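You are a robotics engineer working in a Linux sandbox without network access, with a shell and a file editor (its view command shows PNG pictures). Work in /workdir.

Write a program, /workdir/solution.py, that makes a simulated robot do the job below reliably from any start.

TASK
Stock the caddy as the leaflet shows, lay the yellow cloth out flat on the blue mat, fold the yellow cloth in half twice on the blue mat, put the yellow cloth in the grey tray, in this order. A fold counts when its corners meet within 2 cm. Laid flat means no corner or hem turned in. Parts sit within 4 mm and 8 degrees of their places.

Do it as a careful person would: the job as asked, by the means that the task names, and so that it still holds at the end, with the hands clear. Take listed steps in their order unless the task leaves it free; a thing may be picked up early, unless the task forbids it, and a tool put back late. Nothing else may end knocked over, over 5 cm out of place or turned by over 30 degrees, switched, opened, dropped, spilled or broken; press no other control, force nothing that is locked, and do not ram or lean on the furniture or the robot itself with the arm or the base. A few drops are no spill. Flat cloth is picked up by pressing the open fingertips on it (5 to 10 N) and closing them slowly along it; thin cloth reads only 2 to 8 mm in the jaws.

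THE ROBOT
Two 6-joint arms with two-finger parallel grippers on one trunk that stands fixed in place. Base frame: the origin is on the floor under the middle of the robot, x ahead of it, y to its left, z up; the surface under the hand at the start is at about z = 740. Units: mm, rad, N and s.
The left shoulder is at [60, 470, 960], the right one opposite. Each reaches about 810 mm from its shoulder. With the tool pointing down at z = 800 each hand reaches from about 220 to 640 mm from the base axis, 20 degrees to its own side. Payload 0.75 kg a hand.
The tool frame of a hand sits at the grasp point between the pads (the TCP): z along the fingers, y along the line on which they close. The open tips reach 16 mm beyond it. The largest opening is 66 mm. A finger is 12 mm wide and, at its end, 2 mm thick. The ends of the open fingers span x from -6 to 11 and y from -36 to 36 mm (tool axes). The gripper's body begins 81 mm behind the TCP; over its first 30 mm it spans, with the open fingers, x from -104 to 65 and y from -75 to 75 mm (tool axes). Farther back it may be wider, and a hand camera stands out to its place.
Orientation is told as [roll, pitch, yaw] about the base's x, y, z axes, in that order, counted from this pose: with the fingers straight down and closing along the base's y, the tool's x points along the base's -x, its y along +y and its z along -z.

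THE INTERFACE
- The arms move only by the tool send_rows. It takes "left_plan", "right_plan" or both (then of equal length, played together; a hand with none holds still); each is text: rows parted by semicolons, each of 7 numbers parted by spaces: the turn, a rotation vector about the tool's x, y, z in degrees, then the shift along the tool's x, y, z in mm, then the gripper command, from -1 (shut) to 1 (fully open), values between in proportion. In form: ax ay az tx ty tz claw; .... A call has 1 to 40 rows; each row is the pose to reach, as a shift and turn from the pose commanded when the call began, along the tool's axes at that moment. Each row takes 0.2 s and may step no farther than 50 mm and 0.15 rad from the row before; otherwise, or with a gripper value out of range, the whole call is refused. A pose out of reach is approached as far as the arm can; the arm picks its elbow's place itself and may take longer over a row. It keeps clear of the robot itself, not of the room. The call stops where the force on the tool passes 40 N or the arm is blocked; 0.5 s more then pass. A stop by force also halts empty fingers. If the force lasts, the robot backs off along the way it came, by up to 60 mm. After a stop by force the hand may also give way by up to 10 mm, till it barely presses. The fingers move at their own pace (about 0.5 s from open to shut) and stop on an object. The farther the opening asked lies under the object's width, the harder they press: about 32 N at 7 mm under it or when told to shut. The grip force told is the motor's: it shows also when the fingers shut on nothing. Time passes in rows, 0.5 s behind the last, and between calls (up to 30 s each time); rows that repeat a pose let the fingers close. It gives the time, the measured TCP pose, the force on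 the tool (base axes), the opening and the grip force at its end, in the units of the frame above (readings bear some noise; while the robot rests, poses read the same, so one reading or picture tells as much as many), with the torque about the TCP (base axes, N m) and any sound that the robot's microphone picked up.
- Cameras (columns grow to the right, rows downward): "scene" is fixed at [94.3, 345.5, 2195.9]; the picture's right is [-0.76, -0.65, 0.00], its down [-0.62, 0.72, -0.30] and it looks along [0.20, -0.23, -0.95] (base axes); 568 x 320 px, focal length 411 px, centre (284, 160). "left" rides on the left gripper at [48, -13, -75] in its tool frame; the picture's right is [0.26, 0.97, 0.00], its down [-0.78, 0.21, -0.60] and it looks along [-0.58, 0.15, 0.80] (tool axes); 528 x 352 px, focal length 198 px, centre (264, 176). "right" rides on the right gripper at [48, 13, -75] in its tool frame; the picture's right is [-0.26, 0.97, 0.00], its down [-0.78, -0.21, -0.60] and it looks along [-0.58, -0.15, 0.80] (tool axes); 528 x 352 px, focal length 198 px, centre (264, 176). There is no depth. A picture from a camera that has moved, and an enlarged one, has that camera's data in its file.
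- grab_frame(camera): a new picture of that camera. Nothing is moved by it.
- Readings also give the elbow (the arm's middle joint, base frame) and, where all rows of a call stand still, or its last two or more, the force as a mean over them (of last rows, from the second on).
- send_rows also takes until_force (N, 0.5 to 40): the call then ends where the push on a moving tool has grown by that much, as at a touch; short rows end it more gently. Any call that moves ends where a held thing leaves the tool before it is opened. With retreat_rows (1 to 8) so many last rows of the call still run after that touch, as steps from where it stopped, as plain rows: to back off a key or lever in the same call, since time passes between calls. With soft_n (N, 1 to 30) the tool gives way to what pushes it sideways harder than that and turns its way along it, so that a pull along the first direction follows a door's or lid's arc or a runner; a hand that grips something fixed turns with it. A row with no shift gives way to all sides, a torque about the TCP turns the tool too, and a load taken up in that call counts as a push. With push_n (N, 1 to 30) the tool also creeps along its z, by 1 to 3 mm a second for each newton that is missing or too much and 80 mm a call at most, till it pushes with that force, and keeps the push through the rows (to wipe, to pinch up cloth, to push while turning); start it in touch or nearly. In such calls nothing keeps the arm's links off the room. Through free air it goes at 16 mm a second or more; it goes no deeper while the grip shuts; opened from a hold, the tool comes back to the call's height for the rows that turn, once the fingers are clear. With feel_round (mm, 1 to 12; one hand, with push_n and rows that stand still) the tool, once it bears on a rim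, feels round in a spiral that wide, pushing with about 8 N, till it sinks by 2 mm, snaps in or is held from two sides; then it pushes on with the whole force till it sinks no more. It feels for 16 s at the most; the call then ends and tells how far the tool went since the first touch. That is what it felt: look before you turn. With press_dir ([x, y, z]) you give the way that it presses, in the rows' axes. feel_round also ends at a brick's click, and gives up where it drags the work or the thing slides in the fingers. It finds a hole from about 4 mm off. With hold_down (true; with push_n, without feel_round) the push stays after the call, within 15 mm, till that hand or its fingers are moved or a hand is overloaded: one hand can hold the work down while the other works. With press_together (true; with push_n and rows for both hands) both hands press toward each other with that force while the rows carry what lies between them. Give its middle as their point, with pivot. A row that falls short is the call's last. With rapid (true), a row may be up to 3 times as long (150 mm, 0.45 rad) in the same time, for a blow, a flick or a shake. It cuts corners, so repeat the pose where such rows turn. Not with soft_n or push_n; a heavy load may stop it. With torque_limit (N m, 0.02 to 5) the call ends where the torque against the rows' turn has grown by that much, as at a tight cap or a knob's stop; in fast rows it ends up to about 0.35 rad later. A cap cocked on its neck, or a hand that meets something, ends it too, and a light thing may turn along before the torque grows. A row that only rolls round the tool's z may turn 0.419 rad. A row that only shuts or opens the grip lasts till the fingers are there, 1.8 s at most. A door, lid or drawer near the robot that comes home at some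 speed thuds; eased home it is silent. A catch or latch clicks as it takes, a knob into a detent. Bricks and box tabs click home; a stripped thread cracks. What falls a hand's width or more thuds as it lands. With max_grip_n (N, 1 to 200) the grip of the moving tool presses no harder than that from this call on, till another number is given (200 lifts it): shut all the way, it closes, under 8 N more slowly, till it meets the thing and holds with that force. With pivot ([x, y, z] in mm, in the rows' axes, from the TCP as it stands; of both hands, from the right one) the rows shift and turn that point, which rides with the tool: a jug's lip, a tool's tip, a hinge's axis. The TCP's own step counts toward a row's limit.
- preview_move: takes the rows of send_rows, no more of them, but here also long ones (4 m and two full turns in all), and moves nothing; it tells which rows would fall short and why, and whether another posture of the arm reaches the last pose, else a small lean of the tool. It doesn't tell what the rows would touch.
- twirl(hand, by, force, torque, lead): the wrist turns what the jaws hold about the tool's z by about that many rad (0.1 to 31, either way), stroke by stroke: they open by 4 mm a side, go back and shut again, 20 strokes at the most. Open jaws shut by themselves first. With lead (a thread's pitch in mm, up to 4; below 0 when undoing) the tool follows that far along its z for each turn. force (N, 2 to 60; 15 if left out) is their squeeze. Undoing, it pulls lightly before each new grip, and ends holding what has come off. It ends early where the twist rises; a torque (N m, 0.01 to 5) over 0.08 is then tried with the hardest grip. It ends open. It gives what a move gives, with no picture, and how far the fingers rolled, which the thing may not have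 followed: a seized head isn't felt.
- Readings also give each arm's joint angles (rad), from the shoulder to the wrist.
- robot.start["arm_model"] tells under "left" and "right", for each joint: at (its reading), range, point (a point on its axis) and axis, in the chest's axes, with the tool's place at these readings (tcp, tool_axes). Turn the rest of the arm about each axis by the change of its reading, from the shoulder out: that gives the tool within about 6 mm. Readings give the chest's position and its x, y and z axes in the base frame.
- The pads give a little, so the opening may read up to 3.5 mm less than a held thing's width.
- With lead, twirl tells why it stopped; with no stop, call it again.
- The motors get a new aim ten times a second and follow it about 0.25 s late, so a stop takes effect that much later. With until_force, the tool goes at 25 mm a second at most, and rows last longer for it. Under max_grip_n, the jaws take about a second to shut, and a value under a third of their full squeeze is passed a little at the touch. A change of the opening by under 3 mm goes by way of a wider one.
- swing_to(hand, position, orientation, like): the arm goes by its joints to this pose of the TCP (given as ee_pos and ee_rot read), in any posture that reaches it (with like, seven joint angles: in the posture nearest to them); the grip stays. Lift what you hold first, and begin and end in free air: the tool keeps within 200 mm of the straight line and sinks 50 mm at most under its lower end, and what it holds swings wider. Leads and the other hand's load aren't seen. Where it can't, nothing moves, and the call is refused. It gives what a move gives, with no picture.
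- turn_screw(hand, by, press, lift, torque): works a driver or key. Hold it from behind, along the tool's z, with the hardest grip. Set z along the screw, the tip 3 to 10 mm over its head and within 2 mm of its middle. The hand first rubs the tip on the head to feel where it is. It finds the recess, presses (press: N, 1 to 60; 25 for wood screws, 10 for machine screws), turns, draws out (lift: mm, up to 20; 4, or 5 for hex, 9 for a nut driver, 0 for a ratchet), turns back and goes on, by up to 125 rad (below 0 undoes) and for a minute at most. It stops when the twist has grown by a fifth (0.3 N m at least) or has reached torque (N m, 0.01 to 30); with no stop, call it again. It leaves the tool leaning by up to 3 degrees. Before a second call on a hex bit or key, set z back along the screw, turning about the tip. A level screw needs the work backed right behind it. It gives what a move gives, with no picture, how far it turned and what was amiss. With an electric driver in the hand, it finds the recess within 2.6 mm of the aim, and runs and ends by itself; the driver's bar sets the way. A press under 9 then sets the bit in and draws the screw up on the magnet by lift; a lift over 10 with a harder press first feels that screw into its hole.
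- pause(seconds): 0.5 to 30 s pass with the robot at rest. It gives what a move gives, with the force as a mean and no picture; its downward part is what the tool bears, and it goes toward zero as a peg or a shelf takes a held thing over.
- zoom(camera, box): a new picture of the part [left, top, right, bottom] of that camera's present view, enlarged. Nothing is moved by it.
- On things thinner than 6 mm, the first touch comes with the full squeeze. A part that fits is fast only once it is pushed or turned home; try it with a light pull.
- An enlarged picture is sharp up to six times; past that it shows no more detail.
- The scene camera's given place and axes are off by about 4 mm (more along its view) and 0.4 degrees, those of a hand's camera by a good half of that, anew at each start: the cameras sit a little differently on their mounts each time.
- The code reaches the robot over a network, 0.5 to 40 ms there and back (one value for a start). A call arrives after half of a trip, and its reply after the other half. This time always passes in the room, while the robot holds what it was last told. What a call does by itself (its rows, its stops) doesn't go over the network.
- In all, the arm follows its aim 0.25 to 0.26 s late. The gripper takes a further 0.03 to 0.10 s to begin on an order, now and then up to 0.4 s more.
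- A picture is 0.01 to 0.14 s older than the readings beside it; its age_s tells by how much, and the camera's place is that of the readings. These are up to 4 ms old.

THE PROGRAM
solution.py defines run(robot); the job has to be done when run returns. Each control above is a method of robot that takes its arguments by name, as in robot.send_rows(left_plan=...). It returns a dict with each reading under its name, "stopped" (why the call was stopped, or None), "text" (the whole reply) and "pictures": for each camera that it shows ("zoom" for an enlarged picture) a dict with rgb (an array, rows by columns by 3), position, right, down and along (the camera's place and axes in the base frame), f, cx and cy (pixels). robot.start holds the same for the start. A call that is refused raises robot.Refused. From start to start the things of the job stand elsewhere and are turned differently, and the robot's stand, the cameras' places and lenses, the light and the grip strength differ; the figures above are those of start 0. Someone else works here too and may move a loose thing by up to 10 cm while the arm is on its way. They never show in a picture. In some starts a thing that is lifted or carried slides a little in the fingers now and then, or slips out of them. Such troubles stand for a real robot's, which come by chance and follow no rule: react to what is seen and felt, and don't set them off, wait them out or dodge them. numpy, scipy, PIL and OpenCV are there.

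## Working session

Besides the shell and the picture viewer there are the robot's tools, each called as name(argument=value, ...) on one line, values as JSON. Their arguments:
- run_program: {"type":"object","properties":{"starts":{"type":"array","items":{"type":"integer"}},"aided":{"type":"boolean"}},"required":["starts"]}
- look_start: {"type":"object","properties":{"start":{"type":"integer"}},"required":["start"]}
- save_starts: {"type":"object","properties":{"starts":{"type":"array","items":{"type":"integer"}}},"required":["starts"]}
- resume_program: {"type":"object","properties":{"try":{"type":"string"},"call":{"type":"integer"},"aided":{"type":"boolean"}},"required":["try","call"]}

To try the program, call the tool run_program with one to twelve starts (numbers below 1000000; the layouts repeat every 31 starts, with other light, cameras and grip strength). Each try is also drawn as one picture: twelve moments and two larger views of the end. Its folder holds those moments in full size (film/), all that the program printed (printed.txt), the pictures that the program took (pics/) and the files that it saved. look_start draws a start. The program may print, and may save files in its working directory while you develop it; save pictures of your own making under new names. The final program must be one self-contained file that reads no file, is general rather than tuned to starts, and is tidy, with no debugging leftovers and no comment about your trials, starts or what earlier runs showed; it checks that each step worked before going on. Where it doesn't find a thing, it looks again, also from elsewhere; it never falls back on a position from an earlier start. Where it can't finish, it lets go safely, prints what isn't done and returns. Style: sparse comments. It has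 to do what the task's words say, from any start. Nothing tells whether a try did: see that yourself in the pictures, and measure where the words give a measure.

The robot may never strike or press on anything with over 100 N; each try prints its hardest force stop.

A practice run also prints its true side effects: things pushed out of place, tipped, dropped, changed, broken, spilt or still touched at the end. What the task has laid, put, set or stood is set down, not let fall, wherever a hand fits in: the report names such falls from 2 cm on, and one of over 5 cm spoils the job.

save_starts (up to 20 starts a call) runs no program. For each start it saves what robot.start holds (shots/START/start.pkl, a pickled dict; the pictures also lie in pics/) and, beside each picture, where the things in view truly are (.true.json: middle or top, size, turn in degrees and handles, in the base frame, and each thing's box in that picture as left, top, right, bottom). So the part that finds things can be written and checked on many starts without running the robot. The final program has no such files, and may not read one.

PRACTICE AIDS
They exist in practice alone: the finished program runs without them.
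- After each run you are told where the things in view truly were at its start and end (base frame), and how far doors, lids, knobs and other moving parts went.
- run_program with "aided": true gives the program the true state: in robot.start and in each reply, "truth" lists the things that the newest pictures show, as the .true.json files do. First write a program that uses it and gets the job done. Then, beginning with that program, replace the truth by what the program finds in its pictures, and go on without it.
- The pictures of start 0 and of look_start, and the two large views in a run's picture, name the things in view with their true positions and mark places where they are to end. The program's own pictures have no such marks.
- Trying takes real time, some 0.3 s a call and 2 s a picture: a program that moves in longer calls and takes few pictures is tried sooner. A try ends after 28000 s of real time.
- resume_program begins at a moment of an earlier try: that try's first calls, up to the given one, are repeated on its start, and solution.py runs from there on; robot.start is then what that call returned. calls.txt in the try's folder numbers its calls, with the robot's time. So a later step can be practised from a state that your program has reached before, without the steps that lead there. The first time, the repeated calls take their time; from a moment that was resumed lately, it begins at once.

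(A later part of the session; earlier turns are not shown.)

```bash
cd /workdir && cat src/cloth.py
```

```text
# ---------------------------------------------------------------- the cloth

SIDE = 280.
WING = 15
PRESS = 13.
SLIGHT_TURNS = [(angle, 60 * abs(angle)) for angle in np.arange(-.3, .31, .1)]
DIAGONALS = np.array([[1., 1.], [-1., 1.], [-1., -1.], [1., -1.]])


def turned(points, angle):
    return np.asarray(points, float) @ rot(0, 0, angle)[:2, :2].T


def polygon(corners):
    return np.linspace(corners, np.roll(corners, 1, 0), 6, endpoint=False).reshape(-1, 2)


def line_through(points):
    """A point on the line that fits them, and its direction."""
    return cv2.fitLine(np.float32(points), cv2.DIST_L1, 0, .01, .01).reshape(2, 2).astype(float)[::-1]


def plan_view(view, middle, half):
    """The bench points of a millimetre grid and their colour classes, 0 where they are hidden."""
    steps, world = np.arange(-half, half), view.world
    xy = np.stack(np.meshgrid(steps, steps), -1) + np.round(middle)
    classes = view.read(view.classes, view.project(np.dstack([xy, np.full(xy.shape[:2], MAT_TOP + 3)])))
    for thing in [world.caddy] + world.parts:
        shade = shadow(view.pose()[:3, 3], apply(thing.pose, thing.hull(3)))
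        cv2.fillConvexPoly(classes, cv2.convexHull(np.int32(shade - xy[0, 0])), 0)
    return xy, classes


def shadow(eye, X):
    return eye[:2] + (X - eye)[:, :2] * (eye[2] - TABLE) / np.maximum(eye[2] - X[:, 2:], 5)


class Shape:
    """The cloth's outline on the bench, anticlockwise, a point each millimetre."""

    def __init__(self, views, middle, half):
        classes = 0
        for view in views:
            xy, shown = plan_view(view, middle, half)
            classes = np.where((classes == 0) | (shown & GROUND > 0), shown, classes)
        self.rgb = views[0].read(views[0].rgb, views[0].project(np.dstack([xy, 0 * shown + MAT_TOP + 3])))  # DEV
        mask = np.uint8((classes == YELLOW) & (xy[..., 0] > PLINTH[0] - 46))
        mask = cv2.morphologyEx(mask, cv2.MORPH_CLOSE, np.ones((3, 3), np.uint8))
        contours = cv2.findContours(mask, cv2.RETR_EXTERNAL, cv2.CHAIN_APPROX_NONE)[0]
        contour = max(contours, key=cv2.contourArea, default=None)
        self.origin, self.area = xy[0, 0], 0 if contour is None else cv2.contourArea(contour)
        self.found = self.area > 5000
        if not self.found:
            return
        self.mask = cv2.fillPoly(0 * mask, [contour], 1)
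        u, v = contour[::-1, 0].T
        unseen = cv2.dilate(np.pad(np.uint8(classes == 0)[1:-1, 1:-1], 1, constant_values=1), np.ones((7, 7), np.uint8))
        self.hidden = xy[v, u][unseen[v, u] > 0]
        points = np.mean([np.roll(np.c_[u, v], k, 0) for k in range(-2, 3)], 0) + self.origin
        run = np.r_[0, np.cumsum(norm(np.diff(points, axis=0)))]
        self.points = np.array([np.interp(np.arange(run[-1]), run, c) for c in points.T]).T
        middle, _, angle = cv2.minAreaRect(np.float32(self.points))
        self.middle, self.angle = np.array(middle), wrap(np.radians(angle), np.pi / 2)
        self.ends = (self.points @ turned(DIAGONALS, self.angle).T).argmax(0)
        self.quad = self.points[self.ends]
        self.sides = norm(np.roll(self.quad, -1, 0) - self.quad)

    def point(self, i):
        return self.points[np.asarray(i) % len(self.points)]

    def facing(self, outward):
        """The outline's points in plain view that lie on the side that faces this way."""
        points = self.points[self.inward(np.arange(len(self.points)), 8) @ outward < -.9]
        if len(self.hidden) and len(points):
            points = points[cKDTree(self.hidden).query(points)[0] > 5]
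        return points[points @ outward > (self.points @ outward).max() - 45]

    def corner(self, k):
        """Where the two sides at a corner would meet."""
        i, along = self.ends[k], np.arange(30, 115)
        (p, u), (q, v) = line_through(self.point(i - along)), line_through(self.point(i + along))
        return p + u * ((q - p) @ perp(v)) / (u @ perp(v)) if abs(u @ v) < .6 else self.middle

    def recess(self, k):
        return norm(self.points - self.corner(k)).min()

    def covers(self, xy):
        u, v = np.moveaxis(np.clip(np.int32(xy - self.origin), 0, len(self.mask) - 1), -1, 0)
        return self.mask[v, u] > 0

    def inward(self, i, span=22):
        return turned(unit(self.point(i + span) - self.point(i - span)), np.pi / 2)

    def angles(self, span):
        """The inner angle at each point in degrees, between the points that far before and after it."""
        after, before = (np.roll(self.points, k, 0) - self.points for k in (-span, span))
        return np.degrees(heading(before.T) - heading(after.T)) % 360

    def vertices(self):
        angles = (self.angles(12) + self.angles(25) + self.angles(45)) / 3
        least = np.min([np.roll(angles, k) for k in range(-15, 16)], 0)
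        return np.flatnonzero((angles == least) & (angles < 150))

    def corner_grip(self, i, extra=0.):
        """A narrow pinch takes the top layer alone. Squeezed on the bias, cloth shears instead of rising."""
        angle, inward = self.angles(35)[i], self.inward(i)
        xy = self.point(i) + (np.interp(angle, [45, 80, 105, 130], [17, 17, 17, 15]) + extra) * inward
        opening = min(OPEN, np.interp(angle, [125, 145], [30, 56]) + 2 * extra)
        if 70 < angle < 135:
            return Grip(self, xy, [turned(inward, a) for a in (-.8, .8)], opening)
        return Grip(self, xy, [inward], opening, 1.2)

    def edge_grip(self, i, inward, deep, thickness, slack=.3, erect=1., spare=9.):
        """One finger stands on the bench before the edge; the other, raised by the cloth, gathers it from `deep` within."""
        return Grip(self, self.point(i) + (deep - spare) / 2 * inward, [perp(inward)], deep + spare, slack, thickness * inward, erect)

    def hem_grips(self, i, j, extra=0.):
        WING = PAR['wing']  # DEV
        inward = perp(unit(self.point(j - WING) - self.point(i + WING)))
        return [self.edge_grip(k, inward, 29 + extra, 1.6) for k in (i + WING + int(extra), j - WING - int(extra))]

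    def rucks(self):
        """About how many millimetres a hem is turned in or rucked up."""
        corners = np.array([self.corner(k) for k in range(4)])
        return max((SIDE - 4 - norm(corners - np.roll(corners, 1, 0)).min()) / 2, 1.5 * (SIDE - 3 - self.area ** .5))

    def flaw(self):
        return max(self.rucks(), *map(self.recess, range(4)))

    def hem_likeness(self, i, j):
        """How much the outline from i on to j looks like one whole hem between two corners."""
        chord = self.point(j) - self.point(i)
        between = self.point(np.arange(i, j if j > i else j + len(self.points))) - self.point(i)
        bulge = (between @ -perp(unit(chord))).max()
        short = SIDE - 8 - norm(chord)
        angles = self.angles(25)[[i, j]]
        corners = .3 + .7 * np.exp(-((angles - 90) / np.where(angles > 90, 22, 45)) ** 2)
        return np.exp(-(short / (45 if short > 0 else 18)) ** 2 - (bulge / 30) ** 2) * corners.prod()


class Grip:
    """Where and how wide the fingertips take the cloth; they close across one of `ways`, give or take `slack`."""

    def __init__(self, shape, xy, ways, opening, slack=.45, step=np.zeros(2), erect=1.):
        self.shape, self.xy, self.ways, self.opening = shape, xy, ways, opening
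        self.slack, self.step, self.erect = slack, step, erect


def attitude(T, turn=0.):
    """The tool's yaw and its lean as a level rotation vector, after a further turn about the upright."""
    lean = unit(np.cross(-UP, T[:3, 2])) * np.arccos(np.clip(-T[2, 2], -1, 1))
    return np.array([heading(rot(-lean) @ T[:3, 1]) - np.pi / 2 + turn, *turned(lean[:2], turn)])


def posed(fingertips, angles):
    return drawn_back(pose(fingertips, rot(*angles[1:], 0) @ rot(0, 0, angles[0]) @ DOWN), TIP)


def above(plan, height):
    return {arm: [shifted(T, height * UP)] for arm, (_, T) in plan.items()}


class Handler(Worker):
    """Pinches, carries and lays cloth."""

    def __init__(self, body, world):
        super().__init__(body, world)
        self.arms = [body.left, body.right]

    def travel_both(self, poses, **options):
        for arm in poses:
            arm.trim *= .5
        ways = {arm: self.way_to(arm, T) for arm, T in poses.items()}
        return self.body.follow(ways, **{'speed': 230., **options})

    def out_of_sight(self, arm, area):
        """A pose in which the arm hides little of these bench points from the scene camera."""
        eye = np.array(self.body.robot.start['pictures']['scene']['position'])

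        def cost(T):
            hidden = cKDTree(shadow(eye, np.vstack(arm.shape(T, OPEN)))).query(area)[0] < 45
            return hidden.sum() + norm(T[:3, 3] - arm.goal[:3, 3]) / 200

        places = [arm.shoulder[:2] + distance * toward(np.sign(arm.shoulder[1]) * turn)
                  for turn in np.arange(0, 1.3, .3) for distance in (270, 400, 520)]
        return min((arm.pointing(at(xy, HIGH - 40)) for xy in places if -760 < xy[1] < 850), key=cost)

    def see(self, middle=None, half=290):
        """The cloth's shape, from the scene camera and, where that does not show it, from the hands."""
        world, middle = self.world, self.world.mat.xy if middle is None else middle
        area = middle + np.mgrid[-1:1:11j, -1:1:11j].reshape(2, -1).T * (half - 90)
        self.travel_both({arm: self.out_of_sight(arm, area) for arm in self.arms})
        for wider in (0, 110, 330):
            views = [world.zoom('scene', at(middle, TABLE) + ring(12) * (half + wider))]
            shape = Shape(views, middle, half + wider)
            if shape.found and norm(shape.points - middle).max() < half + wider - 6:
                break
        for arm in self.arms[::-1]:
            if not shape.found or len(shape.hidden) > 3:
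                out = (shape.hidden.mean(0) if shape.found else middle) - arm.shoulder[:2]
                p = at(arm.shoulder[:2] + unit(out) * np.clip(norm(out) - 20, 260, 490), HIGH + 20)
                back = arm.goal
                self.travel(arm, arm.pointing(p, lean=-.2), opening=OPEN)
                views.append(world.look(arm.side))
                shape = Shape(views, middle, half + wider)
                self.travel(arm, back)
        show(self, shape)  # DEV
        if not shape.found:
            raise Failed('the yellow cloth was not found')
        return shape

    @staticmethod
    def apart(poses, gap):
        a, b = (np.vstack(arm.shape(T, gap, 1)) for arm, T in poses.items())
        return cKDTree(a).query(b, distance_upper_bound=60)[0].min()

    def touching(self, grip, yaw, lean):
        z = self.world.ground(grip.xy) + max(10 * np.sin(lean), -6 * np.sin(lean)) + norm(grip.step) / 2
        tilt = rot(at(-perp(grip.step) / grip.opening, 0))
        return drawn_back(pose(at(grip.xy, z), tilt) @ leaning((0, 0, 0), yaw, lean), TIP)

    def pinch_options(self, arm, grip):
        """Poses with both fingertips on the bench that close across the grip, cheapest first."""
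        options, bearing = [], arm.bearing(grip.xy)
        offs, leans = np.arange(-grip.slack, grip.slack + .01, .15), np.arange(-.8, .81, .1)
        for way, side, off, lean in itertools.product(grip.ways, (0, np.pi), offs, leans):
            spin = wrap(heading(way) + side + off - bearing)
            T = self.touching(grip, bearing + spin, lean)
            if arm.reaches(T) and arm.joints(T)[4] > .4 and self.room(arm, T, grip.opening) > 5:
                options.append((T, 4 * abs(off) + 14 * off ** 2 + abs(spin) + (spin / 2) ** 6
                                + grip.erect * (3 * abs(lean) + 10 * lean ** 2)))
        return sorted(options, key=lambda o: o[1])

    def plan_pinch(self, grips):
        """The cheapest way to take the grips, as {arm: (grip, pose)}, with the hands clear of each other."""
        if len(grips) == 1:
            choices = [(cost, {arm: (grips[0], T)}) for arm in self.arms for T, cost in self.pinch_options(arm, grips[0])[:1]]
            return min(choices, key=lambda c: c[0], default=(0, None))[1]
        best, plan = np.inf, None
        for pair in (grips, grips[::-1]):
            chord = unit(pair[0].xy - pair[1].xy)
            options = [self.pinch_options(arm, grip) for arm, grip in zip(self.arms, pair)] if chord[1] > -.3 else [[]]
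            if not all(options):
                continue
            left, right = ([cKDTree(np.vstack(arm.shape(T, grip.opening, 1))) for T, _ in own]
                           for arm, grip, own in zip(self.arms, pair, options))
            costs = np.add.outer(*([cost for _, cost in own] for own in options))
            for i, j in zip(*np.unravel_index(costs.argsort(None)[:6000], costs.shape)):
                if costs[i, j] < best and not left[i].count_neighbors(right[j], 26):
                    best, plan = costs[i, j], {arm: (grip, own[k][0]) for arm, grip, own, k in zip(self.arms, pair, options, (i, j))}
        if plan: note('plan', best, [(a.side, g.xy.round().tolist(), int(np.degrees(wrap(heading(T[:, 1]) - heading(perp(g.ways[0])), np.pi))), int(np.degrees(np.arccos(-T[2, 2] * .99999))), int(g.opening)) for a, (g, T) in plan.items()])  # DEV
        return plan

    def unmoved(self, arm, grip, tolerance):
        """Whether the hand's camera shows the cloth where the scene camera did."""
        xy, classes = plan_view(self.world.look(arm.side), grip.xy, 70)
        wrong = np.uint8(np.where(grip.shape.covers(xy), classes & GROUND > 0, classes == YELLOW))
        note('unmoved', cv2.distanceTransform(wrong, cv2.DIST_L2, 3).max())
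        return cv2.distanceTransform(np.pad(wrong, 1), cv2.DIST_L2, 3).max() < tolerance

    def nip(self, plan):
        """Press the open fingertips on the cloth and close them slowly."""
        body, opening = self.body, max(grip.opening for grip, _ in plan.values())
        body.follow(above(plan, 28), speed=80, opening=opening)
        body.correct(*plan)
        body.follow(above(plan, 2), speed=60)
        body.press(dict.fromkeys(plan, 0 * UP), [(PRESS / 2, opening), (PRESS, opening)])
        for arm in plan:
            arm.goal = shifted(arm.goal, (arm.tool[2, 3] - arm.goal[2, 3]) * UP)
        if not body.jaws(plan, 0, min(9, int(opening / 4.2)), sink=2.):
            note('STOPPED', body.reply['stopped'])
            body.jaws(plan, 0, 3, sink=1.)
        note('nipped', [arm.gap for arm in plan], [(tips(arm.tool) - tips(plan[arm][1])).round().tolist() for arm in plan], [round(float(a.tool[2, 1]), 3) for a in plan])

    def pinch(self, plan, tolerance):
        """Take the cloth at the planned grips and lift it a little. True if every hand caught it."""
        self.travel_both({arm: way[0] for arm, way in above(plan, 55).items()}, opening=OPEN)
        if not all(self.unmoved(arm, grip, tolerance) for arm, (grip, _) in plan.items()):
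            return False
        self.nip(plan)
        down = {arm: [shifted(arm.goal, 4 * UP)] for arm in plan}
        if self.holding(plan):
            self.body.follow({arm: [shifted(arm.goal, 20 * UP)] for arm in plan}, speed=80)
            if self.holding(plan):
                return True
        note('MISSED', [arm.gap for arm in plan])
        self.body.follow(down, speed=80)
        self.release(plan)
        return False

    @staticmethod
    def holding(arms):
        return all(arm.grips and arm.gap < 20 for arm in arms)

    def release(self, arms):
        self.body.jaws(arms, 56, 2, sink=-4.)
        self.body.follow({arm: [arm.within_reach(shifted(arm.goal, 45 * UP))] for arm in arms}, speed=90)

    def stroke(self, shape, corner, outward, deep):
        """Pin the cloth with one fingertip, that deep within a corner, while the other brushes out over it."""
        reach = min(deep + 8, OPEN)
        plan = self.plan_pinch([Grip(shape, corner + (reach / 2 - deep) * outward, [perp(outward)], reach, .3, .06 * reach * outward)])
        for arm, (_, T) in (plan or {}).items():
            slide = T[:3, 1] * np.sign(T[:2, 1] @ outward) * (reach / 2 - 2)
            self.travel_both({arm: shifted(T, 35 * UP - slide)}, opening=4)
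            self.body.correct(arm)
            self.body.move(arm, shifted(T, 2 * UP - slide), speed=60)
            self.body.press({arm: 0 * UP}, [(7, 4)])
            note('stroke', tips(arm.tool) - tips(arm.goal), arm.force)
            self.body.press({arm: 1.2 * slide}, [(7, opening) for opening in np.linspace(4, reach, 9)])
            note('stroked', tips(arm.tool) - tips(arm.goal), arm.force, arm.gap)
            self.body.move(arm, arm.within_reach(shifted(T, 40 * UP)), speed=90)

    def steer(self, paths, wanted, level=None):
        """Poses along the fingertips' paths, as near to the wanted attitudes as reach and room allow."""
        def strain(arm, off):
            T = posed(paths[arm][k], wanted[arm][k] + off)
            q, others = arm.joints(T), {**poses, arm: T}
            excess = [(norm(drawn_back(T, WRIST)[:3, 3] - arm.shoulder) - REACH + 8) / 2, 20 * (.42 - q[4]),
                      20 * (q[4] - 1.9), 20 * (abs(q[3]) - 1.85), 20 * (abs(q[5]) - 2.8), (22 - self.room(arm, T, 20)) / 3,
                      (MAT_TOP + 16 - np.vstack(arm.shape(T, 20, 0)[2:])[:, 2].min()) / 3,
                      (30 - self.apart(others, 20)) / 4 if len(paths) > 1 else 0]
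            if level is not None:
                slope = T[2, 1] * np.sign(T[:2, 1] @ level)
                excess += [20 * (PAR['slope'] - slope), 5 * (slope - PAR['slope'] - .05)]
            return np.square(np.maximum(excess, 0)).sum() + 4 * norm(off) ** 2 + 8 * norm(off - before[arm]) ** 2

        offs, ways = {}, {arm: [] for arm in paths}
        for arm in paths:
            offs[arm] = wrap(attitude(arm.goal) - wanted[arm][0])
        for k in range(len(next(iter(paths.values())))):
            before = dict(offs)
            poses = {arm: posed(paths[arm][k], wanted[arm][k] + offs[arm]) for arm in paths}
            for step, arm in itertools.product((.24, .16, .1, .06, .03), paths):
                offs[arm] = min(offs[arm] + step * np.r_[np.zeros((1, 3)), np.eye(3), -np.eye(3)],
                                key=lambda off: strain(arm, off))
                poses[arm] = posed(paths[arm][k], wanted[arm][k] + offs[arm])
            for arm in paths:
                ways[arm].append(arm.within_reach(poses[arm]))
        note('steer room', [int(min(self.room(a, T, 20) for T in w)) for a, w in ways.items()], 'apart', min(self.apart(dict(zip(ways, Ts)), 20) for Ts in zip(*ways.values())) if len(ways) > 1 else '', 'short', [int(max(norm(tips(T) - p) for T, p in zip(w, paths[a]))) for a, w in ways.items()], 'end', [np.degrees(a).astype(int).tolist() for a in offs.values()])
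        return ways

    def lead(self, paths, turn=0., upright=True, wanted=None, level=None, **options):
        """Lead the fingertips through these points, turning by `turn` in all. False if the cloth got away."""
        wanted = wanted or {arm: [attitude(arm.goal, turn * (k + 1) / len(path)) * [1, not upright, not upright]
                                  for k in range(len(path))] for arm, path in paths.items()}
        done = self.body.follow(self.steer(paths, wanted, level), **options)
        if not done: note('STOPPED', self.body.reply['stopped'], self.body.reply['text'][:150])  # DEV
        return done and self.holding(paths)

    def hoist(self, goals, turn, upright=True):
        """Raise the cloth, and turn it as it goes, till the fingertips are at their goals."""
        now = {arm: tips(arm.goal) for arm in goals}
        begin, end = np.mean(list(now.values()), 0), np.mean(list(goals.values()), 0)
        shares = np.arange(1, 8) / 7
        return self.lead({arm: [begin + (end - begin) * [t ** 2, t ** 2, min(1, 1.25 * t)]
                                + rot(0, 0, turn * t ** 1.5) @ (p - begin) for t in shares]
                          for arm, p in now.items()}, turn, upright, speed=200, rest=3)

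    def stretch(self, most):
        """Part the hands until the cloth between them is taut, and ease it again; how far apart they then are."""
        left, right = (tips(arm.goal) for arm in self.arms)
        middle, along, span, lags = (left + right) / 2, unit(left - right), norm(left - right), []

        def part():
            self.lead({arm: [middle + s * along * span / 2] for arm, s in zip(self.arms, (1, -1))}, speed=60)
            return norm(np.subtract(*(tips(arm.tool) for arm in self.arms)))

        while span < most and self.holding(self.arms):
            span = min(span + 14, most)
            lags.append(span - part())
            if lags[-1] > min(*lags, 2) + 9:
                span -= lags[-1] + 6
                part()
                break
        note('stretch', span, np.array(lags))
        return span

    def shake(self, arms):
        if np.random.rand() > PAR['shake']: return note('shake', 0)  # DEV
        self.body.play({arm: [(shifted(arm.aim, [-back, 0, 0]), arm.opening) for back in (80, 0, 90, 0, 70, 10, 35, 10, 0, 0, 0)]
                        for arm in arms}, rapid=True)
        note('shake', 1, self.body.reply['stopped'])

    def lay(self, ends, way, length, run):
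        """Trail the hanging cloth along `way`, touching down over `run`, till the fingertips are just above their ends."""
        track = [(47 - run - length, length + 14), (47 - length, length - 28),
                 *((lead - share * length, share * length) for lead, share in ((21, .7), (23, .45), (24, .25))), (0, 24)]
        paths = {arm: [at(end + s * way, MAT_TOP + z) for s, z in track] for arm, end in ends.items()}
        return (self.lead({arm: [(tips(arm.goal) + path[0]) / 2 + 10 * UP, path[0] + 15 * UP] for arm, path in paths.items()}, speed=160)
                and self.lead(paths, speed=130))

    def put_down(self, arms):
        """Bring whatever the hands still hold down to the mat, and let go."""
        high = [arm for arm in arms if tips(arm.goal)[2] > MAT_TOP + 36]
        holders = [arm for arm in high if arm.grips]
        if high: note('PUT DOWN', [(a.side, a.gap) for a in high])  # DEV
        for arm in high:
            if not arm.grips:
                self.release([arm])
                self.travel(arm, arm.pointing(at(arm.shoulder[:2] + [300, 0], HIGH)))
        if holders:
            middle = np.mean([tips(arm.goal) for arm in holders], 0)
            track = [at(self.world.mat.xy + [-60, -30], middle[2]), at(self.world.mat.xy + [70, -50], MAT_TOP + 25)]
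            self.lead({arm: [p + tips(arm.goal) - middle for p in np.linspace(*track, 4)] for arm in holders})
        shut = [arm for arm in arms if arm.opening < 3]
        if shut:
            self.release(shut)


class Spreader(Handler):
    def __init__(self, body, world):
        super().__init__(body, world)
        self.centre, self.angle = self.site(polygon(DIAGONALS * SIDE / 2), SLIGHT_TURNS,
                                            [[(130, 130 * s), (-190, 130 * s)] for s in (1, -1)])
        self.held = []

    def site(self, rim, angles, wrists, strict=1.):
        """The middle and turn for cloth with this rim: on the mat, clear of caddy and tray, these wrists in reach."""
        world, steps, choices = self.world, np.arange(-150, 151, 6), []
        middles = np.stack(np.meshgrid(steps, steps), -1).reshape(-1, 1, 2) + world.mat.xy
        for angle, cost in angles:
            xy = middles + turned(rim, angle)
            cost = (cost + 3 * strict * np.maximum(world.mat.beyond(xy).max(1) + 18, 0)
                    + np.maximum(90 - world.caddy.beyond(xy).min(1), 0) ** 2 / 60
                    + np.maximum(35 - world.tray.beyond(xy).min(1), 0) ** 2 / 20 + norm(middles[:, 0] - [400, -30]) / 30)
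            for arm, places in zip(self.arms, wrists):
                xy = middles + turned(places, angle)
                cost += (np.maximum(norm(xy - arm.shoulder[:2]) - 550, 0) ** 2 / 400
                         + np.maximum(PLINTH[0] + 64 - xy[..., 0], 0) ** 2 / 60
                         + np.maximum(70 - world.caddy.beyond(xy), 0) ** 2 / 100).sum(1)
            choices.append((cost.min(), middles[cost.argmin(), 0], angle))
        note('site', *min(choices, key=lambda c: c[0]))
        return min(choices, key=lambda c: c[0])[1:]

    def trail(self, plan):
        """Lift the cloth by one point, shake it and lay it out on the mat behind that point."""
        (arm,), length = plan, 1.33 * SIDE
        way = unit([.45, -1]) if arm is self.body.right else unit([1, .25])
        end = self.centre + way * (205 if arm is self.body.right else 185)
        turn = np.clip(wrap(heading(-way) - heading(sum(plan[arm][0].ways))), -1.5, 1.5)
        self.held = [end]
        if self.hoist({arm: at(self.centre + [20, -20], MAT_TOP + length + 30)}, turn):
            self.shake(plan)
            self.lay({arm: end}, way, length, 55)

    def spread(self, plan, most, inward=None):
        """Lift the cloth by two points, draw it taut, shake it and lay it on the mat.

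        Held by a hem, it must trail on its inward side, or that hem ends turned in."""
        chord, mat = np.subtract(*(grip.xy for grip, _ in plan.values())), self.world.mat
        if inward is None:
            end, angle = self.site(polygon([(0, 200), (-230, 0), (0, -200)]), SLIGHT_TURNS, [[(0, 185)], [(0, -185)]], .1)
            way = toward(angle)
        else:
            angle = self.angle
            way = toward(angle) * np.sign(perp(chord) @ inward)
            end = self.centre + way * (SIDE / 2 - 28)
        along = perp(toward(angle))
        if self.hoist(dict.fromkeys(plan, at([self.centre[0] + 15, end[1]], MAT_TOP + SIDE + 60)), wrap(heading(along) - heading(chord))):
            span = self.stretch(most)
            length = np.interp(span, [150, 250, 370], [SIDE + 25, SIDE - 14, .75 * SIDE]) if most else SIDE - 28
            first = mat.xy[0] - 205 if way[0] > 0 else min(mat.xy[0] + 160, 600)
            ends = {arm: end + s * along * span / 2 for arm, s in zip(self.arms, (1, -1))}
            self.held = list(ends.values())
            if self.holding(plan):
                self.shake(plan)
                self.lay(ends, way, length, np.clip(abs(end[0] - first) - length + 47, 45, 130))

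    def moves(self, shape, weights):
        """What is worth lifting, the most promising first: a hem, a long chord or a single tip, and its outline points."""
        rated, share, vertices = [], shape.area / SIDE ** 2, shape.vertices()
        fresh = {i: .7 if any(norm(shape.point(i) - p) < 60 for p in self.held) else 1 for i in vertices}
        for i, j in itertools.permutations(vertices, 2):
            span = norm(shape.point(i) - shape.point(j))
            if share > .36:
                rated.append((shape.hem_likeness(i, j) * fresh[i] * fresh[j], 'hem', [i, j]))
            if i < j and span > 240 and share < .72:
                rated.append((.1 * span / 400, 'chord', [i, j]))
        for i in vertices:
            merit = 300 + norm(shape.point(i) - shape.middle) - shape.angles(25)[i]
            rated.append((merit * fresh[i] / (8e3 if share < .72 else 8e4), 'tip', [i]))
        rated.sort(key=lambda move: -move[0] * weights[move[1]])
        note('moves', [(round(float(r[0]), 2), r[1], int(norm(shape.point(r[2][0]) - shape.point(r[2][-1])))) for r in rated[:3]], list(weights.values()))
        return [move[1:] for move in rated]

    def next_move(self, shape, weights, misses):
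        extra, wide, moves = min(5 * misses, 12), shape.area > .72 * SIDE ** 2, self.moves(shape, weights)
        for kind, points in moves[misses // 2:] + moves:
            if kind == 'hem' and wide:
                plan = self.plan_pinch(shape.hem_grips(*points, extra))
            else:
                plan = self.plan_pinch([shape.corner_grip(i, extra + 3 * (kind == 'tip')) for i in points])
            if plan:
                inward = perp(np.subtract(*shape.point(points[::-1]))) if kind == 'hem' else None
                return kind, plan, (0 if wide else 1.35 * SIDE, inward)
        raise Failed('the hands cannot get at the cloth')

    def well_placed(self, shape):
        return (self.world.mat.beyond(shape.quad).max() < 4 and abs(shape.angle) < .4
                and self.plan_pinch(shape.hem_grips(*shape.ends[1:3])))

    def smooth_corners(self, shape):
        blunt = [k for k in range(4) if shape.recess(k) > 7]
        for k in blunt:
            self.stroke(shape, shape.corner(k), unit(shape.corner(k) - shape.middle), max(40, 2 * shape.recess(k) + 14))
        return self.see() if blunt else shape

    def flatten(self, shape):
        best, misses, near_flat = 0, 0, 0
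        for _ in range(PAR['rounds']):
            tell_flaw(self, shape)  # DEV
            limit = min(7 + 3 * near_flat, 16)
            if shape.rucks() < limit and self.well_placed(shape):
                before = shape  # DEV
                shape = self.smooth_corners(shape)
                if shape is not before: note('DO', 'stroke'); tell_flaw(self, shape)  # DEV
                if shape.flaw() < limit + 1:
                    return shape
            if not .65 * best < shape.area < min(1.1 * best, .75 * SIDE ** 2):
                best, weights = shape.area, dict(hem=1., chord=1., tip=1.)
            kind, plan, how = self.next_move(shape, weights, misses)
            if not self.pinch(plan, 60 if misses else 22):
                misses += 1
            else:
                note('DO', kind)
                misses, near_flat = 0, near_flat + (shape.rucks() < 25)
                weights[kind] *= .3
                if kind == 'tip':
                    best = 0
                    self.trail(plan)
                else:
                    self.spread(plan, *how)
                self.put_down(plan)
            shape = self.see()
        raise Failed('the cloth could not be laid flat')
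```

```bash
cd /workdir && cat src/fold.py src/exp23.py src/exp20.py src/logger.py; sed -n 330,345p src/vision.py
```

```text
# ---------------------------------------------------------------- folding

HALF = 141.


class Folder(Spreader):

    def lower_corners(self, guesses, away, sides, within):
        """Where the corners of the half that lies on the mat are, by what all three cameras show of its edges."""
        middle = np.mean(list(guesses.values()), 0) + HALF / 2 * away
        views = [self.world.zoom('scene', at(middle, TABLE) + ring(12) * 220)] + [self.world.look(h) for h in HANDS]
        shape = Shape(views, middle, 220)
        show(self, shape, True)  # DEV
        if not shape.found or len(shape.facing(-away)) < 40:
            note('corners NONE')
            return guesses
        point, across = line_through(shape.facing(-away))
        places, misses = {}, {}
        for arm, side in sides.items():
            edge = shape.facing(side) - point
            edge, places[arm] = edge[abs(edge @ away - 45) < 40], (guesses[arm] - point) @ across
            if len(edge) > 15:
                misses[arm] = np.median(edge[(edge @ away).argsort()[:45]] @ across) - places[arm]
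        usual = np.mean(list(misses.values()) or 0)
        seen = {arm: point + (places[arm] + misses.get(arm, usual)) * across for arm in sides}
        note('corners', np.array(list(seen.values())).round().tolist(), 'guess', np.array(list(guesses.values())).round(), len(shape.facing(-away)), [a.side for a in misses])
        return seen if all(norm(seen[arm] - guesses[arm]) < within for arm in sides) else guesses

    def double(self, wings, lag, middle, angle, run, cant=0.):
        """Let the cloth hang, trail its lower half toward `angle` and lay the held half back on it.

        The jaws leave these wings of it beside them, and it touches down over `run`. Cloth that is
        lowered while it is carried on as far stays where it lands, and ends `lag` beyond that slope's foot."""
        body, away, single = self.body, toward(angle), not cant
        chord = np.subtract(*(tips(arm.goal)[:2] for arm in wings))
        span, sides, length = norm(chord), dict(zip(wings, (perp(away), -perp(away)))), SIDE - 28
        corners = {arm: middle - HALF / 2 * away + side * (span + sum(wings.values())) / 2 for arm, side in sides.items()}

        def through(*track, cant=0., **options):
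            a, b = (corners[arm] - wings[arm] * side for arm, side in sides.items())
            across = unit(a - b)
            between = (a + b) / 2 if single else b + span / 2 * across
            return self.lead({arm: [at(between + s * span / 2 * across - on * perp(across), MAT_TOP + z - s * cant)
                                    for on, z in track] for arm, s in zip(wings, (1, -1))}, upright=single, **options)

        if not (self.hoist(dict.fromkeys(wings, at(middle + (50 - run - HALF / 2) * away, MAT_TOP + length + 28)),
                           wrap(heading(perp(away)) - heading(chord)), single)
                and not state(self.world, wings, 'hang')  # DEV
                and through((58 - run, length + 12), (55, length - 28), (110, length - 80), cant=cant, speed=100)
                and through((160, 130), (HALF, 111), speed=100)):
            return
        for heights, within in (([80], 90), ([50, PAR['z']], 25)):
            state(self.world, wings, 'mid')  # DEV
            body.correct(*wings, share=.6)
            corners = self.lower_corners(corners, away, sides, within)
            if not through(*((max(z + lag, 23), z) for z in heights), level=-away, speed=80):
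                return
        state(self.world, wings, 'end'); keep(end=([a.tool for a in wings], away, list(corners.values()), dict(PAR)))  # DEV
        return list(corners.values())

    def first_fold(self, shape, extra):
        """Take the near hem and fold the cloth into a strip that points away from the robot."""
        plan = self.plan_pinch(shape.hem_grips(*shape.ends[1:3], extra))
        if plan and self.pinch(plan, 9 + 2 * extra):
            state(self.world, plan, 'up')  # DEV
            middle, angle = self.site(polygon(DIAGONALS * [HALF, SIDE + 20] / 2), [(np.pi / 2 + a, c) for a, c in SLIGHT_TURNS],
                                      [[(-40, 130), (50, -120)], [(70, -130), (-50, 140)]])
            self.double({arm: abs(grip.ways[0] @ (shape.corner(k) - grip.xy)) for k, (arm, (grip, _)) in zip((1, 2), plan.items())}, PAR['lag'] + .8 * extra, middle, angle, 75)
            self.put_down(plan)

    def second_fold(self, shape, extra):
        """Take both layers at the strip's near end and fold it into a square."""
        way = unit([1, -1, -1, 1] @ shape.quad)
        plan = self.plan_pinch([shape.edge_grip(shape.ends[1] + 16, way, 38 + extra, 2.2, .15, 2),
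                                shape.edge_grip(shape.ends[2] - 27, way, 38 + extra, 2.2, .15, 3)])
        if plan and self.pinch(plan, 9 + 2 * extra):
            state(self.world, plan, 'up'); note('gaps', [a.gap for a in plan]); self.world.look('right')  # DEV
            middle, angle = self.site(polygon(DIAGONALS * HALF / 2), SLIGHT_TURNS,
                                      [[(-170, 130 * s), (90, 130 * s)] for s in (1, -1)])
            self.double(dict(zip(plan, (17, 22))), PAR['lag'] + .8 * extra, middle, angle, 155, cant=3)
            self.put_down(plan)

    def into_tray(self, shape, crease):
        """Take the folded cloth by its last crease and draw it, crease first, over the rim. Where the crease then faces."""
        arm, tray = self.body.right, self.world.tray
        outward, way = (max((toward(angle + k * np.pi / 2) for k in range(4)), key=lambda d: d @ aim)
                        for angle, aim in ((shape.angle, crease), (tray.yaw, tray.xy - self.world.mat.xy)))
        i = (unit(shape.points - shape.middle) @ outward).argmax()
        grip, turn = shape.edge_grip(i, -outward, 32, 2.2, .15, spare=14), wrap(heading(way) - heading(outward))
        options = [T for T, _ in self.pinch_options(arm, grip) if abs(wrap(attitude(T)[0] - arm.bearing(grip.xy))) < 2]
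        if not options or not self.pinch({arm: (grip, options[0])}, 16):
            return crease
        state(self.world, [arm], 'up')  # DEV
        reach, yaw = grip.xy - shape.middle, attitude(arm.goal)[0]
        gate = tray.xy - np.clip((tray.xy - shape.middle) @ way, 0, 215) * way
        ahead, left = turned(reach, turn), norm(tray.xy - gate)
        if self.lead({arm: [at(shape.middle + t * (gate - shape.middle) + turned(reach, t * turn), MAT_TOP + 18 + 16 * t ** 3)
                            for t in np.arange(1, 9) / 8]}, turn, speed=90):
            state(self.world, [arm], 'gate')  # DEV
            self.lead({arm: [at(tray.xy + ahead - (10 + share * (left - 10)) * way, MAT_TOP + z)
                             for share, z in ((.85, 50), (.4, 50), (.2, 38), (0, 20))]}, speed=70)
        state(self.world, [arm], 'laid')  # DEV
        crease = turned(outward, attitude(arm.goal)[0] - yaw)
        self.release([arm])
        return crease
BASE=dict(slope=0.,z=28,shake=.65,rounds=9,wing=45,lag=0,d=34,hands=2,pin=1)
VAR=[dict(wing=24,d=30,pin=0,sweep=0),dict(wing=20,d=26,pin=.6,sweep=0),dict(wing=28,d=34,pin=1,sweep=20),dict(wing=16,d=30,pin=1,sweep=20)]
def tell(w,a,tag,pic=True):
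    state(w,[a],tag)
    if pic: w.zoom(a.side,tips(a.tool)+ring(8)*60);keep(close=tag)
def closeups(f,s,ks):
    a=f.body.right
    for k in ks:
        p=s.quad[k];p=at(p-toward(a.bearing(p))*85,MAT_TOP+55)
        f.travel(a,a.tips_at(p),opening=OPEN);f.world.zoom('right',at(s.quad[k],MAT_TOP+10)+ring(8)*60);keep(close='end')
def dab(f,a,c):
    b=f.body;R=b.right;T=R.tips_at(at(c,MAT_TOP+10),np.pi/2)
    f.travel(R,R.tips_at(at(a,MAT_TOP+60),np.pi/2),opening=4);b.correct(R)
    b.move(R,R.tips_at(at(a,MAT_TOP+32),np.pi/2),T,speed=50);b.press({R:0*UP},[(8,4),(16,4)]);tell(f.world,R,'dab')
    b.move(R,shifted(T,40*UP))
def nip(self, plan):
    body, opening = self.body, max(grip.opening for grip, _ in plan.values())
    body.follow(above(plan, 28), speed=80, opening=opening)
    body.correct(*plan)
    body.follow(above(plan, 2), speed=60)
    body.press(dict.fromkeys(plan, 0 * UP), [(PRESS / 2, opening), (PRESS, opening)])
    if not body.press({a: at(unit(g.step)*opening/2*PAR['pin'],0) for a,(g,_) in plan.items()}, [(PRESS,o) for o in np.linspace(opening,0,11)]): note('STOPPED', body.reply['stopped'])
    note('nipped', [arm.gap for arm in plan], [(tips(arm.tool) - tips(plan[arm][1])).round().tolist() for arm in plan])
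@logged
def run(robot):
    PAR.update(BASE);PAR.update(VAR[3]);note(PAR);Handler.nip=nip
    b,w,alt=resumed(robot,'079_start75');f=Folder(b,w);R=b.right
    s=f.see();closeups(f,s,[3]);c=s.corner(3)
    for d in ((-12,18),(-30,18)): dab(f,c+d,c+d)
    closeups(f,s,[3]);state(w,[R],'dabbed')
    way=unit([1,-1,-1,1]@s.quad)
    grips=[s.edge_grip(s.ends[1]+16,way,PAR['d'],2.2,.15,2),s.edge_grip(s.ends[2]-PAR['wing'],way,PAR['d'],2.2,.15,3)]
    plan=f.plan_pinch(grips) if PAR['hands']==2 else {R:(grips[1],f.pinch_options(R,grips[1])[0][0])}
    if not f.pinch(plan,15): return
    tell(w,R,'up');note('gaps',[a.gap for a in plan])
    far=s.corner(3)@way
    def through(*track,**o):
        return f.lead({a:[at(g.xy+(far-on-g.xy@way)*way,MAT_TOP+z) for on,z in track] for a,(g,_) in plan.items()},upright=False,**o)
    through((225,48),(190,80),(150,114),(122,122),speed=100);tell(w,R,'top')
    through(*((z+PAR['lag'],z) for z in (100,80)),level=way,speed=80);b.correct(*plan,share=.6)
    through(*((z+PAR['lag'],z) for z in (50,)),(25,25),level=way,speed=80);tell(w,R,'end')
    W=at(way,0)
    b.play({a:[(a.within_reach(shifted(a.aim,t*(22+PAR['sweep'])*W)),min(40,60*t)) for t in np.arange(1,7)/6] for a in plan});tell(w,R,'open')
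    for a in plan: a.goal=a.within_reach(shifted(a.goal,(22+PAR['sweep'])*W))
    b.follow({a:[a.within_reach(shifted(a.goal,45*UP))] for a in plan},speed=90)
    s=f.see();rep(w,s,'fold2');closeups(f,s,[3])
    for d in (14,30):
        dab(f,c+(-45,d),c+(-8,d));closeups(f,s,[3]);state(w,[R],'dabbed')
BASE=dict(slope=0.,z=28,shake=.65,rounds=9,wing=18,lag=4)
def closeups(f,s,ks):
    a=f.body.right
    for k in ks:
        p=s.quad[k];p=at(p-toward(a.bearing(p))*75,MAT_TOP+45)
        f.travel(a,a.tips_at(p),opening=OPEN);f.world.zoom('right',at(s.quad[k],MAT_TOP+5)+ring(8)*48);keep(close=(a.tool@a.camera_on_tool(),corners(f.world)))
@logged
def run(robot):
    PAR.update(BASE);np.random.seed(int(abs(robot.start['left_ee_pos'][0]*977+robot.start['right_ee_pos'][1]*131)));ch=np.random.choice
    b=Body(robot);w=World(b);k=Stocker(b,w)
    k.survey()
    for p in w.parts:
        note('=====',p.name,b.reply['time_s']);k.stock(p)
    k.park(b.left);k.calibrate(b.right);k.seek(w.tray);dump(w)
    f=Folder(b,w);s=f.see(w.mat.xy+[100,-200],380)
    for cycle in range(2):
        PAR.update(wing=int(ch([18,34])));note('===== flatten',b.reply['time_s'],PAR['wing'])
        s=f.flatten(s);rep(w,s,'flat')
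        for fn,tag,a,zs,lags,ks in ((f.first_fold,'fold1',250,[17,27],[0,6],[2,3]),(f.second_fold,'fold2',185,[27,35],[3,8],[2])):
            PAR.update(slope=ch([0,.25]),z=ch(zs),lag=ch(lags),wing=int(ch([18,34])));note('PAR',PAR['slope'],PAR['z'],PAR['lag'],PAR['wing'])
            for extra in (0,4):
                fn(s,extra);s=f.see();rep(w,s,tag)
                if s.area<a*a: break
            closeups(f,s,ks)
        f.held=[]
    f.into_tray(s,np.array([1,0]));s=f.see(w.tray.xy+[0,100]);rep(w,s,'tray');note('in',w.tray.beyond(s.points).max(),s.middle-w.tray.xy)
import pickle as _pk, time as _tm, traceback as _tb
LOG = []
NOTES = []
def note(*a):
    NOTES.append('[%d] ' % len(LOG) + ' '.join(np.array2string(x, precision=2, suppress_small=True, max_line_width=200).replace('\n', '') if isinstance(x, np.ndarray) else '%.2f' % x if isinstance(x, float) else str(x) for x in a))
def keep(**k):
    if LOG: LOG[-1].setdefault('extra', {}).update(k)
class Logged:
    def __init__(s, r):
        s._r = r; s.start = r.start; s.Refused = r.Refused
    def __getattr__(s, n):
        def f(**k):
            t = _tm.time()
            try:
                a = getattr(s._r, n)(**k)
            except s.Refused as e:
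                LOG.append(dict(call=n, args=k, reply={'refused': str(e)}, real=0)); raise
            LOG.append(dict(call=n, args=k, reply={x: y for x, y in a.items() if x != 'pictures'}, real=_tm.time() - t))
            return a
        return f
def logged(main):
    def run(robot):
        t = _tm.time()
        _pk.dump({k: v for k, v in robot.start.items() if k != 'pictures'}, open('start.pkl', 'wb'))
        try:
            main(Logged(robot))
        except Exception:
            note(_tb.format_exc()); print(_tb.format_exc().split('\n')[-2])
        note('real', _tm.time() - t, 'cpu', _tm.process_time())
        _pk.dump(LOG, open('log.pkl', 'wb')); open('notes.txt', 'w').write('\n'.join(NOTES) + '\n')
    return run
def snap(view, world, tag):
    im = np.clip(view.rgb, 0, 255).astype(np.uint8)
    im[view.classes == 0] = im[view.classes == 0] // 2 + np.uint8([70, 0, 70])
    for (x, y), g in zip(*world.debug): cv2.circle(im, (int(x * 16), int(y * 16)), 20, (0, 255, 0) if g else (255, 0, 0), -1, cv2.LINE_AA, 4)
    SNAPS.append((len(LOG), tag, im))
    if len(SNAPS) > 300: SNAPS.pop(0)
SNAPS = []
SHOWN = []
def show(k, s, outline=False):
    im = np.clip(s.rgb, 0, 255).astype(np.uint8).copy()
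    c = [t for t in LOG[-1]['reply'].get('truth', []) if t['name'] == 'yellow cloth']
    if c:
        C = np.array(c[0]['own_corners']); m = [t for t in k.body.robot.start['truth'] if t['name'] == 'blue mat'] or [t for t in LOG[-1]['reply']['truth'] if t['name'] == 'blue mat']
        C[:, :2] += k.world.mat.xy - m[0]['top'][:2]; s.true = C
        if not outline: note('cloth', C.astype(int), c[0]['lies_open'], c[0]['top_z'], 'area', s.area ** .5, norm(C - np.roll(C, 1, 0)).astype(int))
        for j, p in enumerate(C): cv2.circle(im, tuple(int(v) for v in p[:2] - s.origin), 5, [(255, 0, 0), (0, 255, 0), (255, 0, 255), (0, 255, 255)][j], 1)
    if outline and s.found: cv2.polylines(im, [np.int32(s.points - s.origin)], True, (255, 255, 255))
    im = np.ascontiguousarray(im.transpose(1, 0, 2)[::-1, ::-1, ::-1])
    cv2.putText(im, str(len(LOG)), (40, 60), 0, .7, (255, 255, 255), 2)
    cv2.imwrite('top_%03d.png' % len(LOG), im)
def dump(w, name='world.pkl'):
    _pk.dump((w.x, w.P, [(t.base, t.stocked) for t in w.things], w.gains), open(name, 'wb'))
def resumed(robot, run):
    import json
    d = '/workdir/runs/' + run; now = robot.start
    robot.start = _pk.load(open(d + '/start.pkl', 'rb'))
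    robot.start['pictures'] = {c: dict(json.load(open(f'{d}/pics/000_{c}.json')), rgb=cv2.imread(f'{d}/pics/000_{c}.png')) for c in ('scene', 'left', 'right')}
    b = Body(robot); w = World(b)
    w.x[:], w.P, B, w.gains = _pk.load(open(d + '/world.pkl', 'rb'))
    for t, x in zip(w.things, B): t.base, t.stocked = x if isinstance(x, tuple) else (x, False)
    b.take(robot.pause(seconds=.5))
    for a in b.arms.values(): b.swing(a, a.tool)
    return b, w, 'left_ee_pos' in now
def closeup(w, a, r=55):
    w.zoom(a.side, tips(a.tool) + ring(8) * r)
    c = [t for t in LOG[-1]['reply'].get('truth', []) if t['name'] == 'yellow cloth']
    if c:
        m = [t for t in w.body.robot.start['truth'] if t['name'] == 'blue mat']
        C = np.array(c[0]['own_corners']) + at(w.mat.xy - m[0]['top'][:2], 0) - tips(a.tool)
        note('corner-tip', a.side, C[norm(C).argmin()].round())
def variant(first):
    import glob, os
    return sum(int(os.path.basename(d)[:3]) >= first for d in glob.glob('/workdir/runs/*') if os.path.exists(d + '/notes.txt'))
def corners(w):
    c = [t for t in LOG[-1]['reply'].get('truth', []) if t['name'] == 'yellow cloth']
    m = [t for t in w.body.robot.start['truth'] if t['name'] == 'blue mat']
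    return np.array(c[0]['own_corners']) + at(w.mat.xy - m[0]['top'][:2], 0) if c else np.zeros((4, 3))
def state(w,arms,tag): note(tag,'tips',[tips(a.tool).round().astype(int).tolist() for a in arms],'C',corners(w).round().astype(int).tolist())
PAR = {}
def rep(w, s, tag):
    C = corners(w); D = C - np.roll(C, 1, 0)
    note('=====', tag, '3d', norm(D).round(), 'xy', norm(D[:, :2]).round(), 'diag', norm(C[:2] - C[2:]).round(), 'sides', s.sides.round(), 'ang', s.angles(14)[s.ends].round(), 'area', s.area ** .5)
def tell_flaw(f, s): note('flaw', s.rucks(), s.sides.round(), np.array([s.recess(k) for k in range(4)]).round(), 'over', f.world.mat.beyond(s.quad).max(), (s.middle - f.centre).round())


# ---------------------------------------------------------------- what stands where

SCENE, SHAKE = slice(0, 6), slice(6, 12)
ARM = {'left': slice(12, 33), 'right': slice(33, 54)}
ARM_SPREAD = [.02, .012, .012, .045, .035, .05] + [4] * 3 + [.005] * 3 + [.004] * 3 + [1.8] * 3 + [.004] * 3
PLINTH = 181., 850.
WORK_AREA = (200, 900), (-640, 680)


class World:
    """One Kalman filter over the places of things and the errors of arms and cameras."""

    def __init__(self, body):
        self.body, self.gains = body, {}
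```

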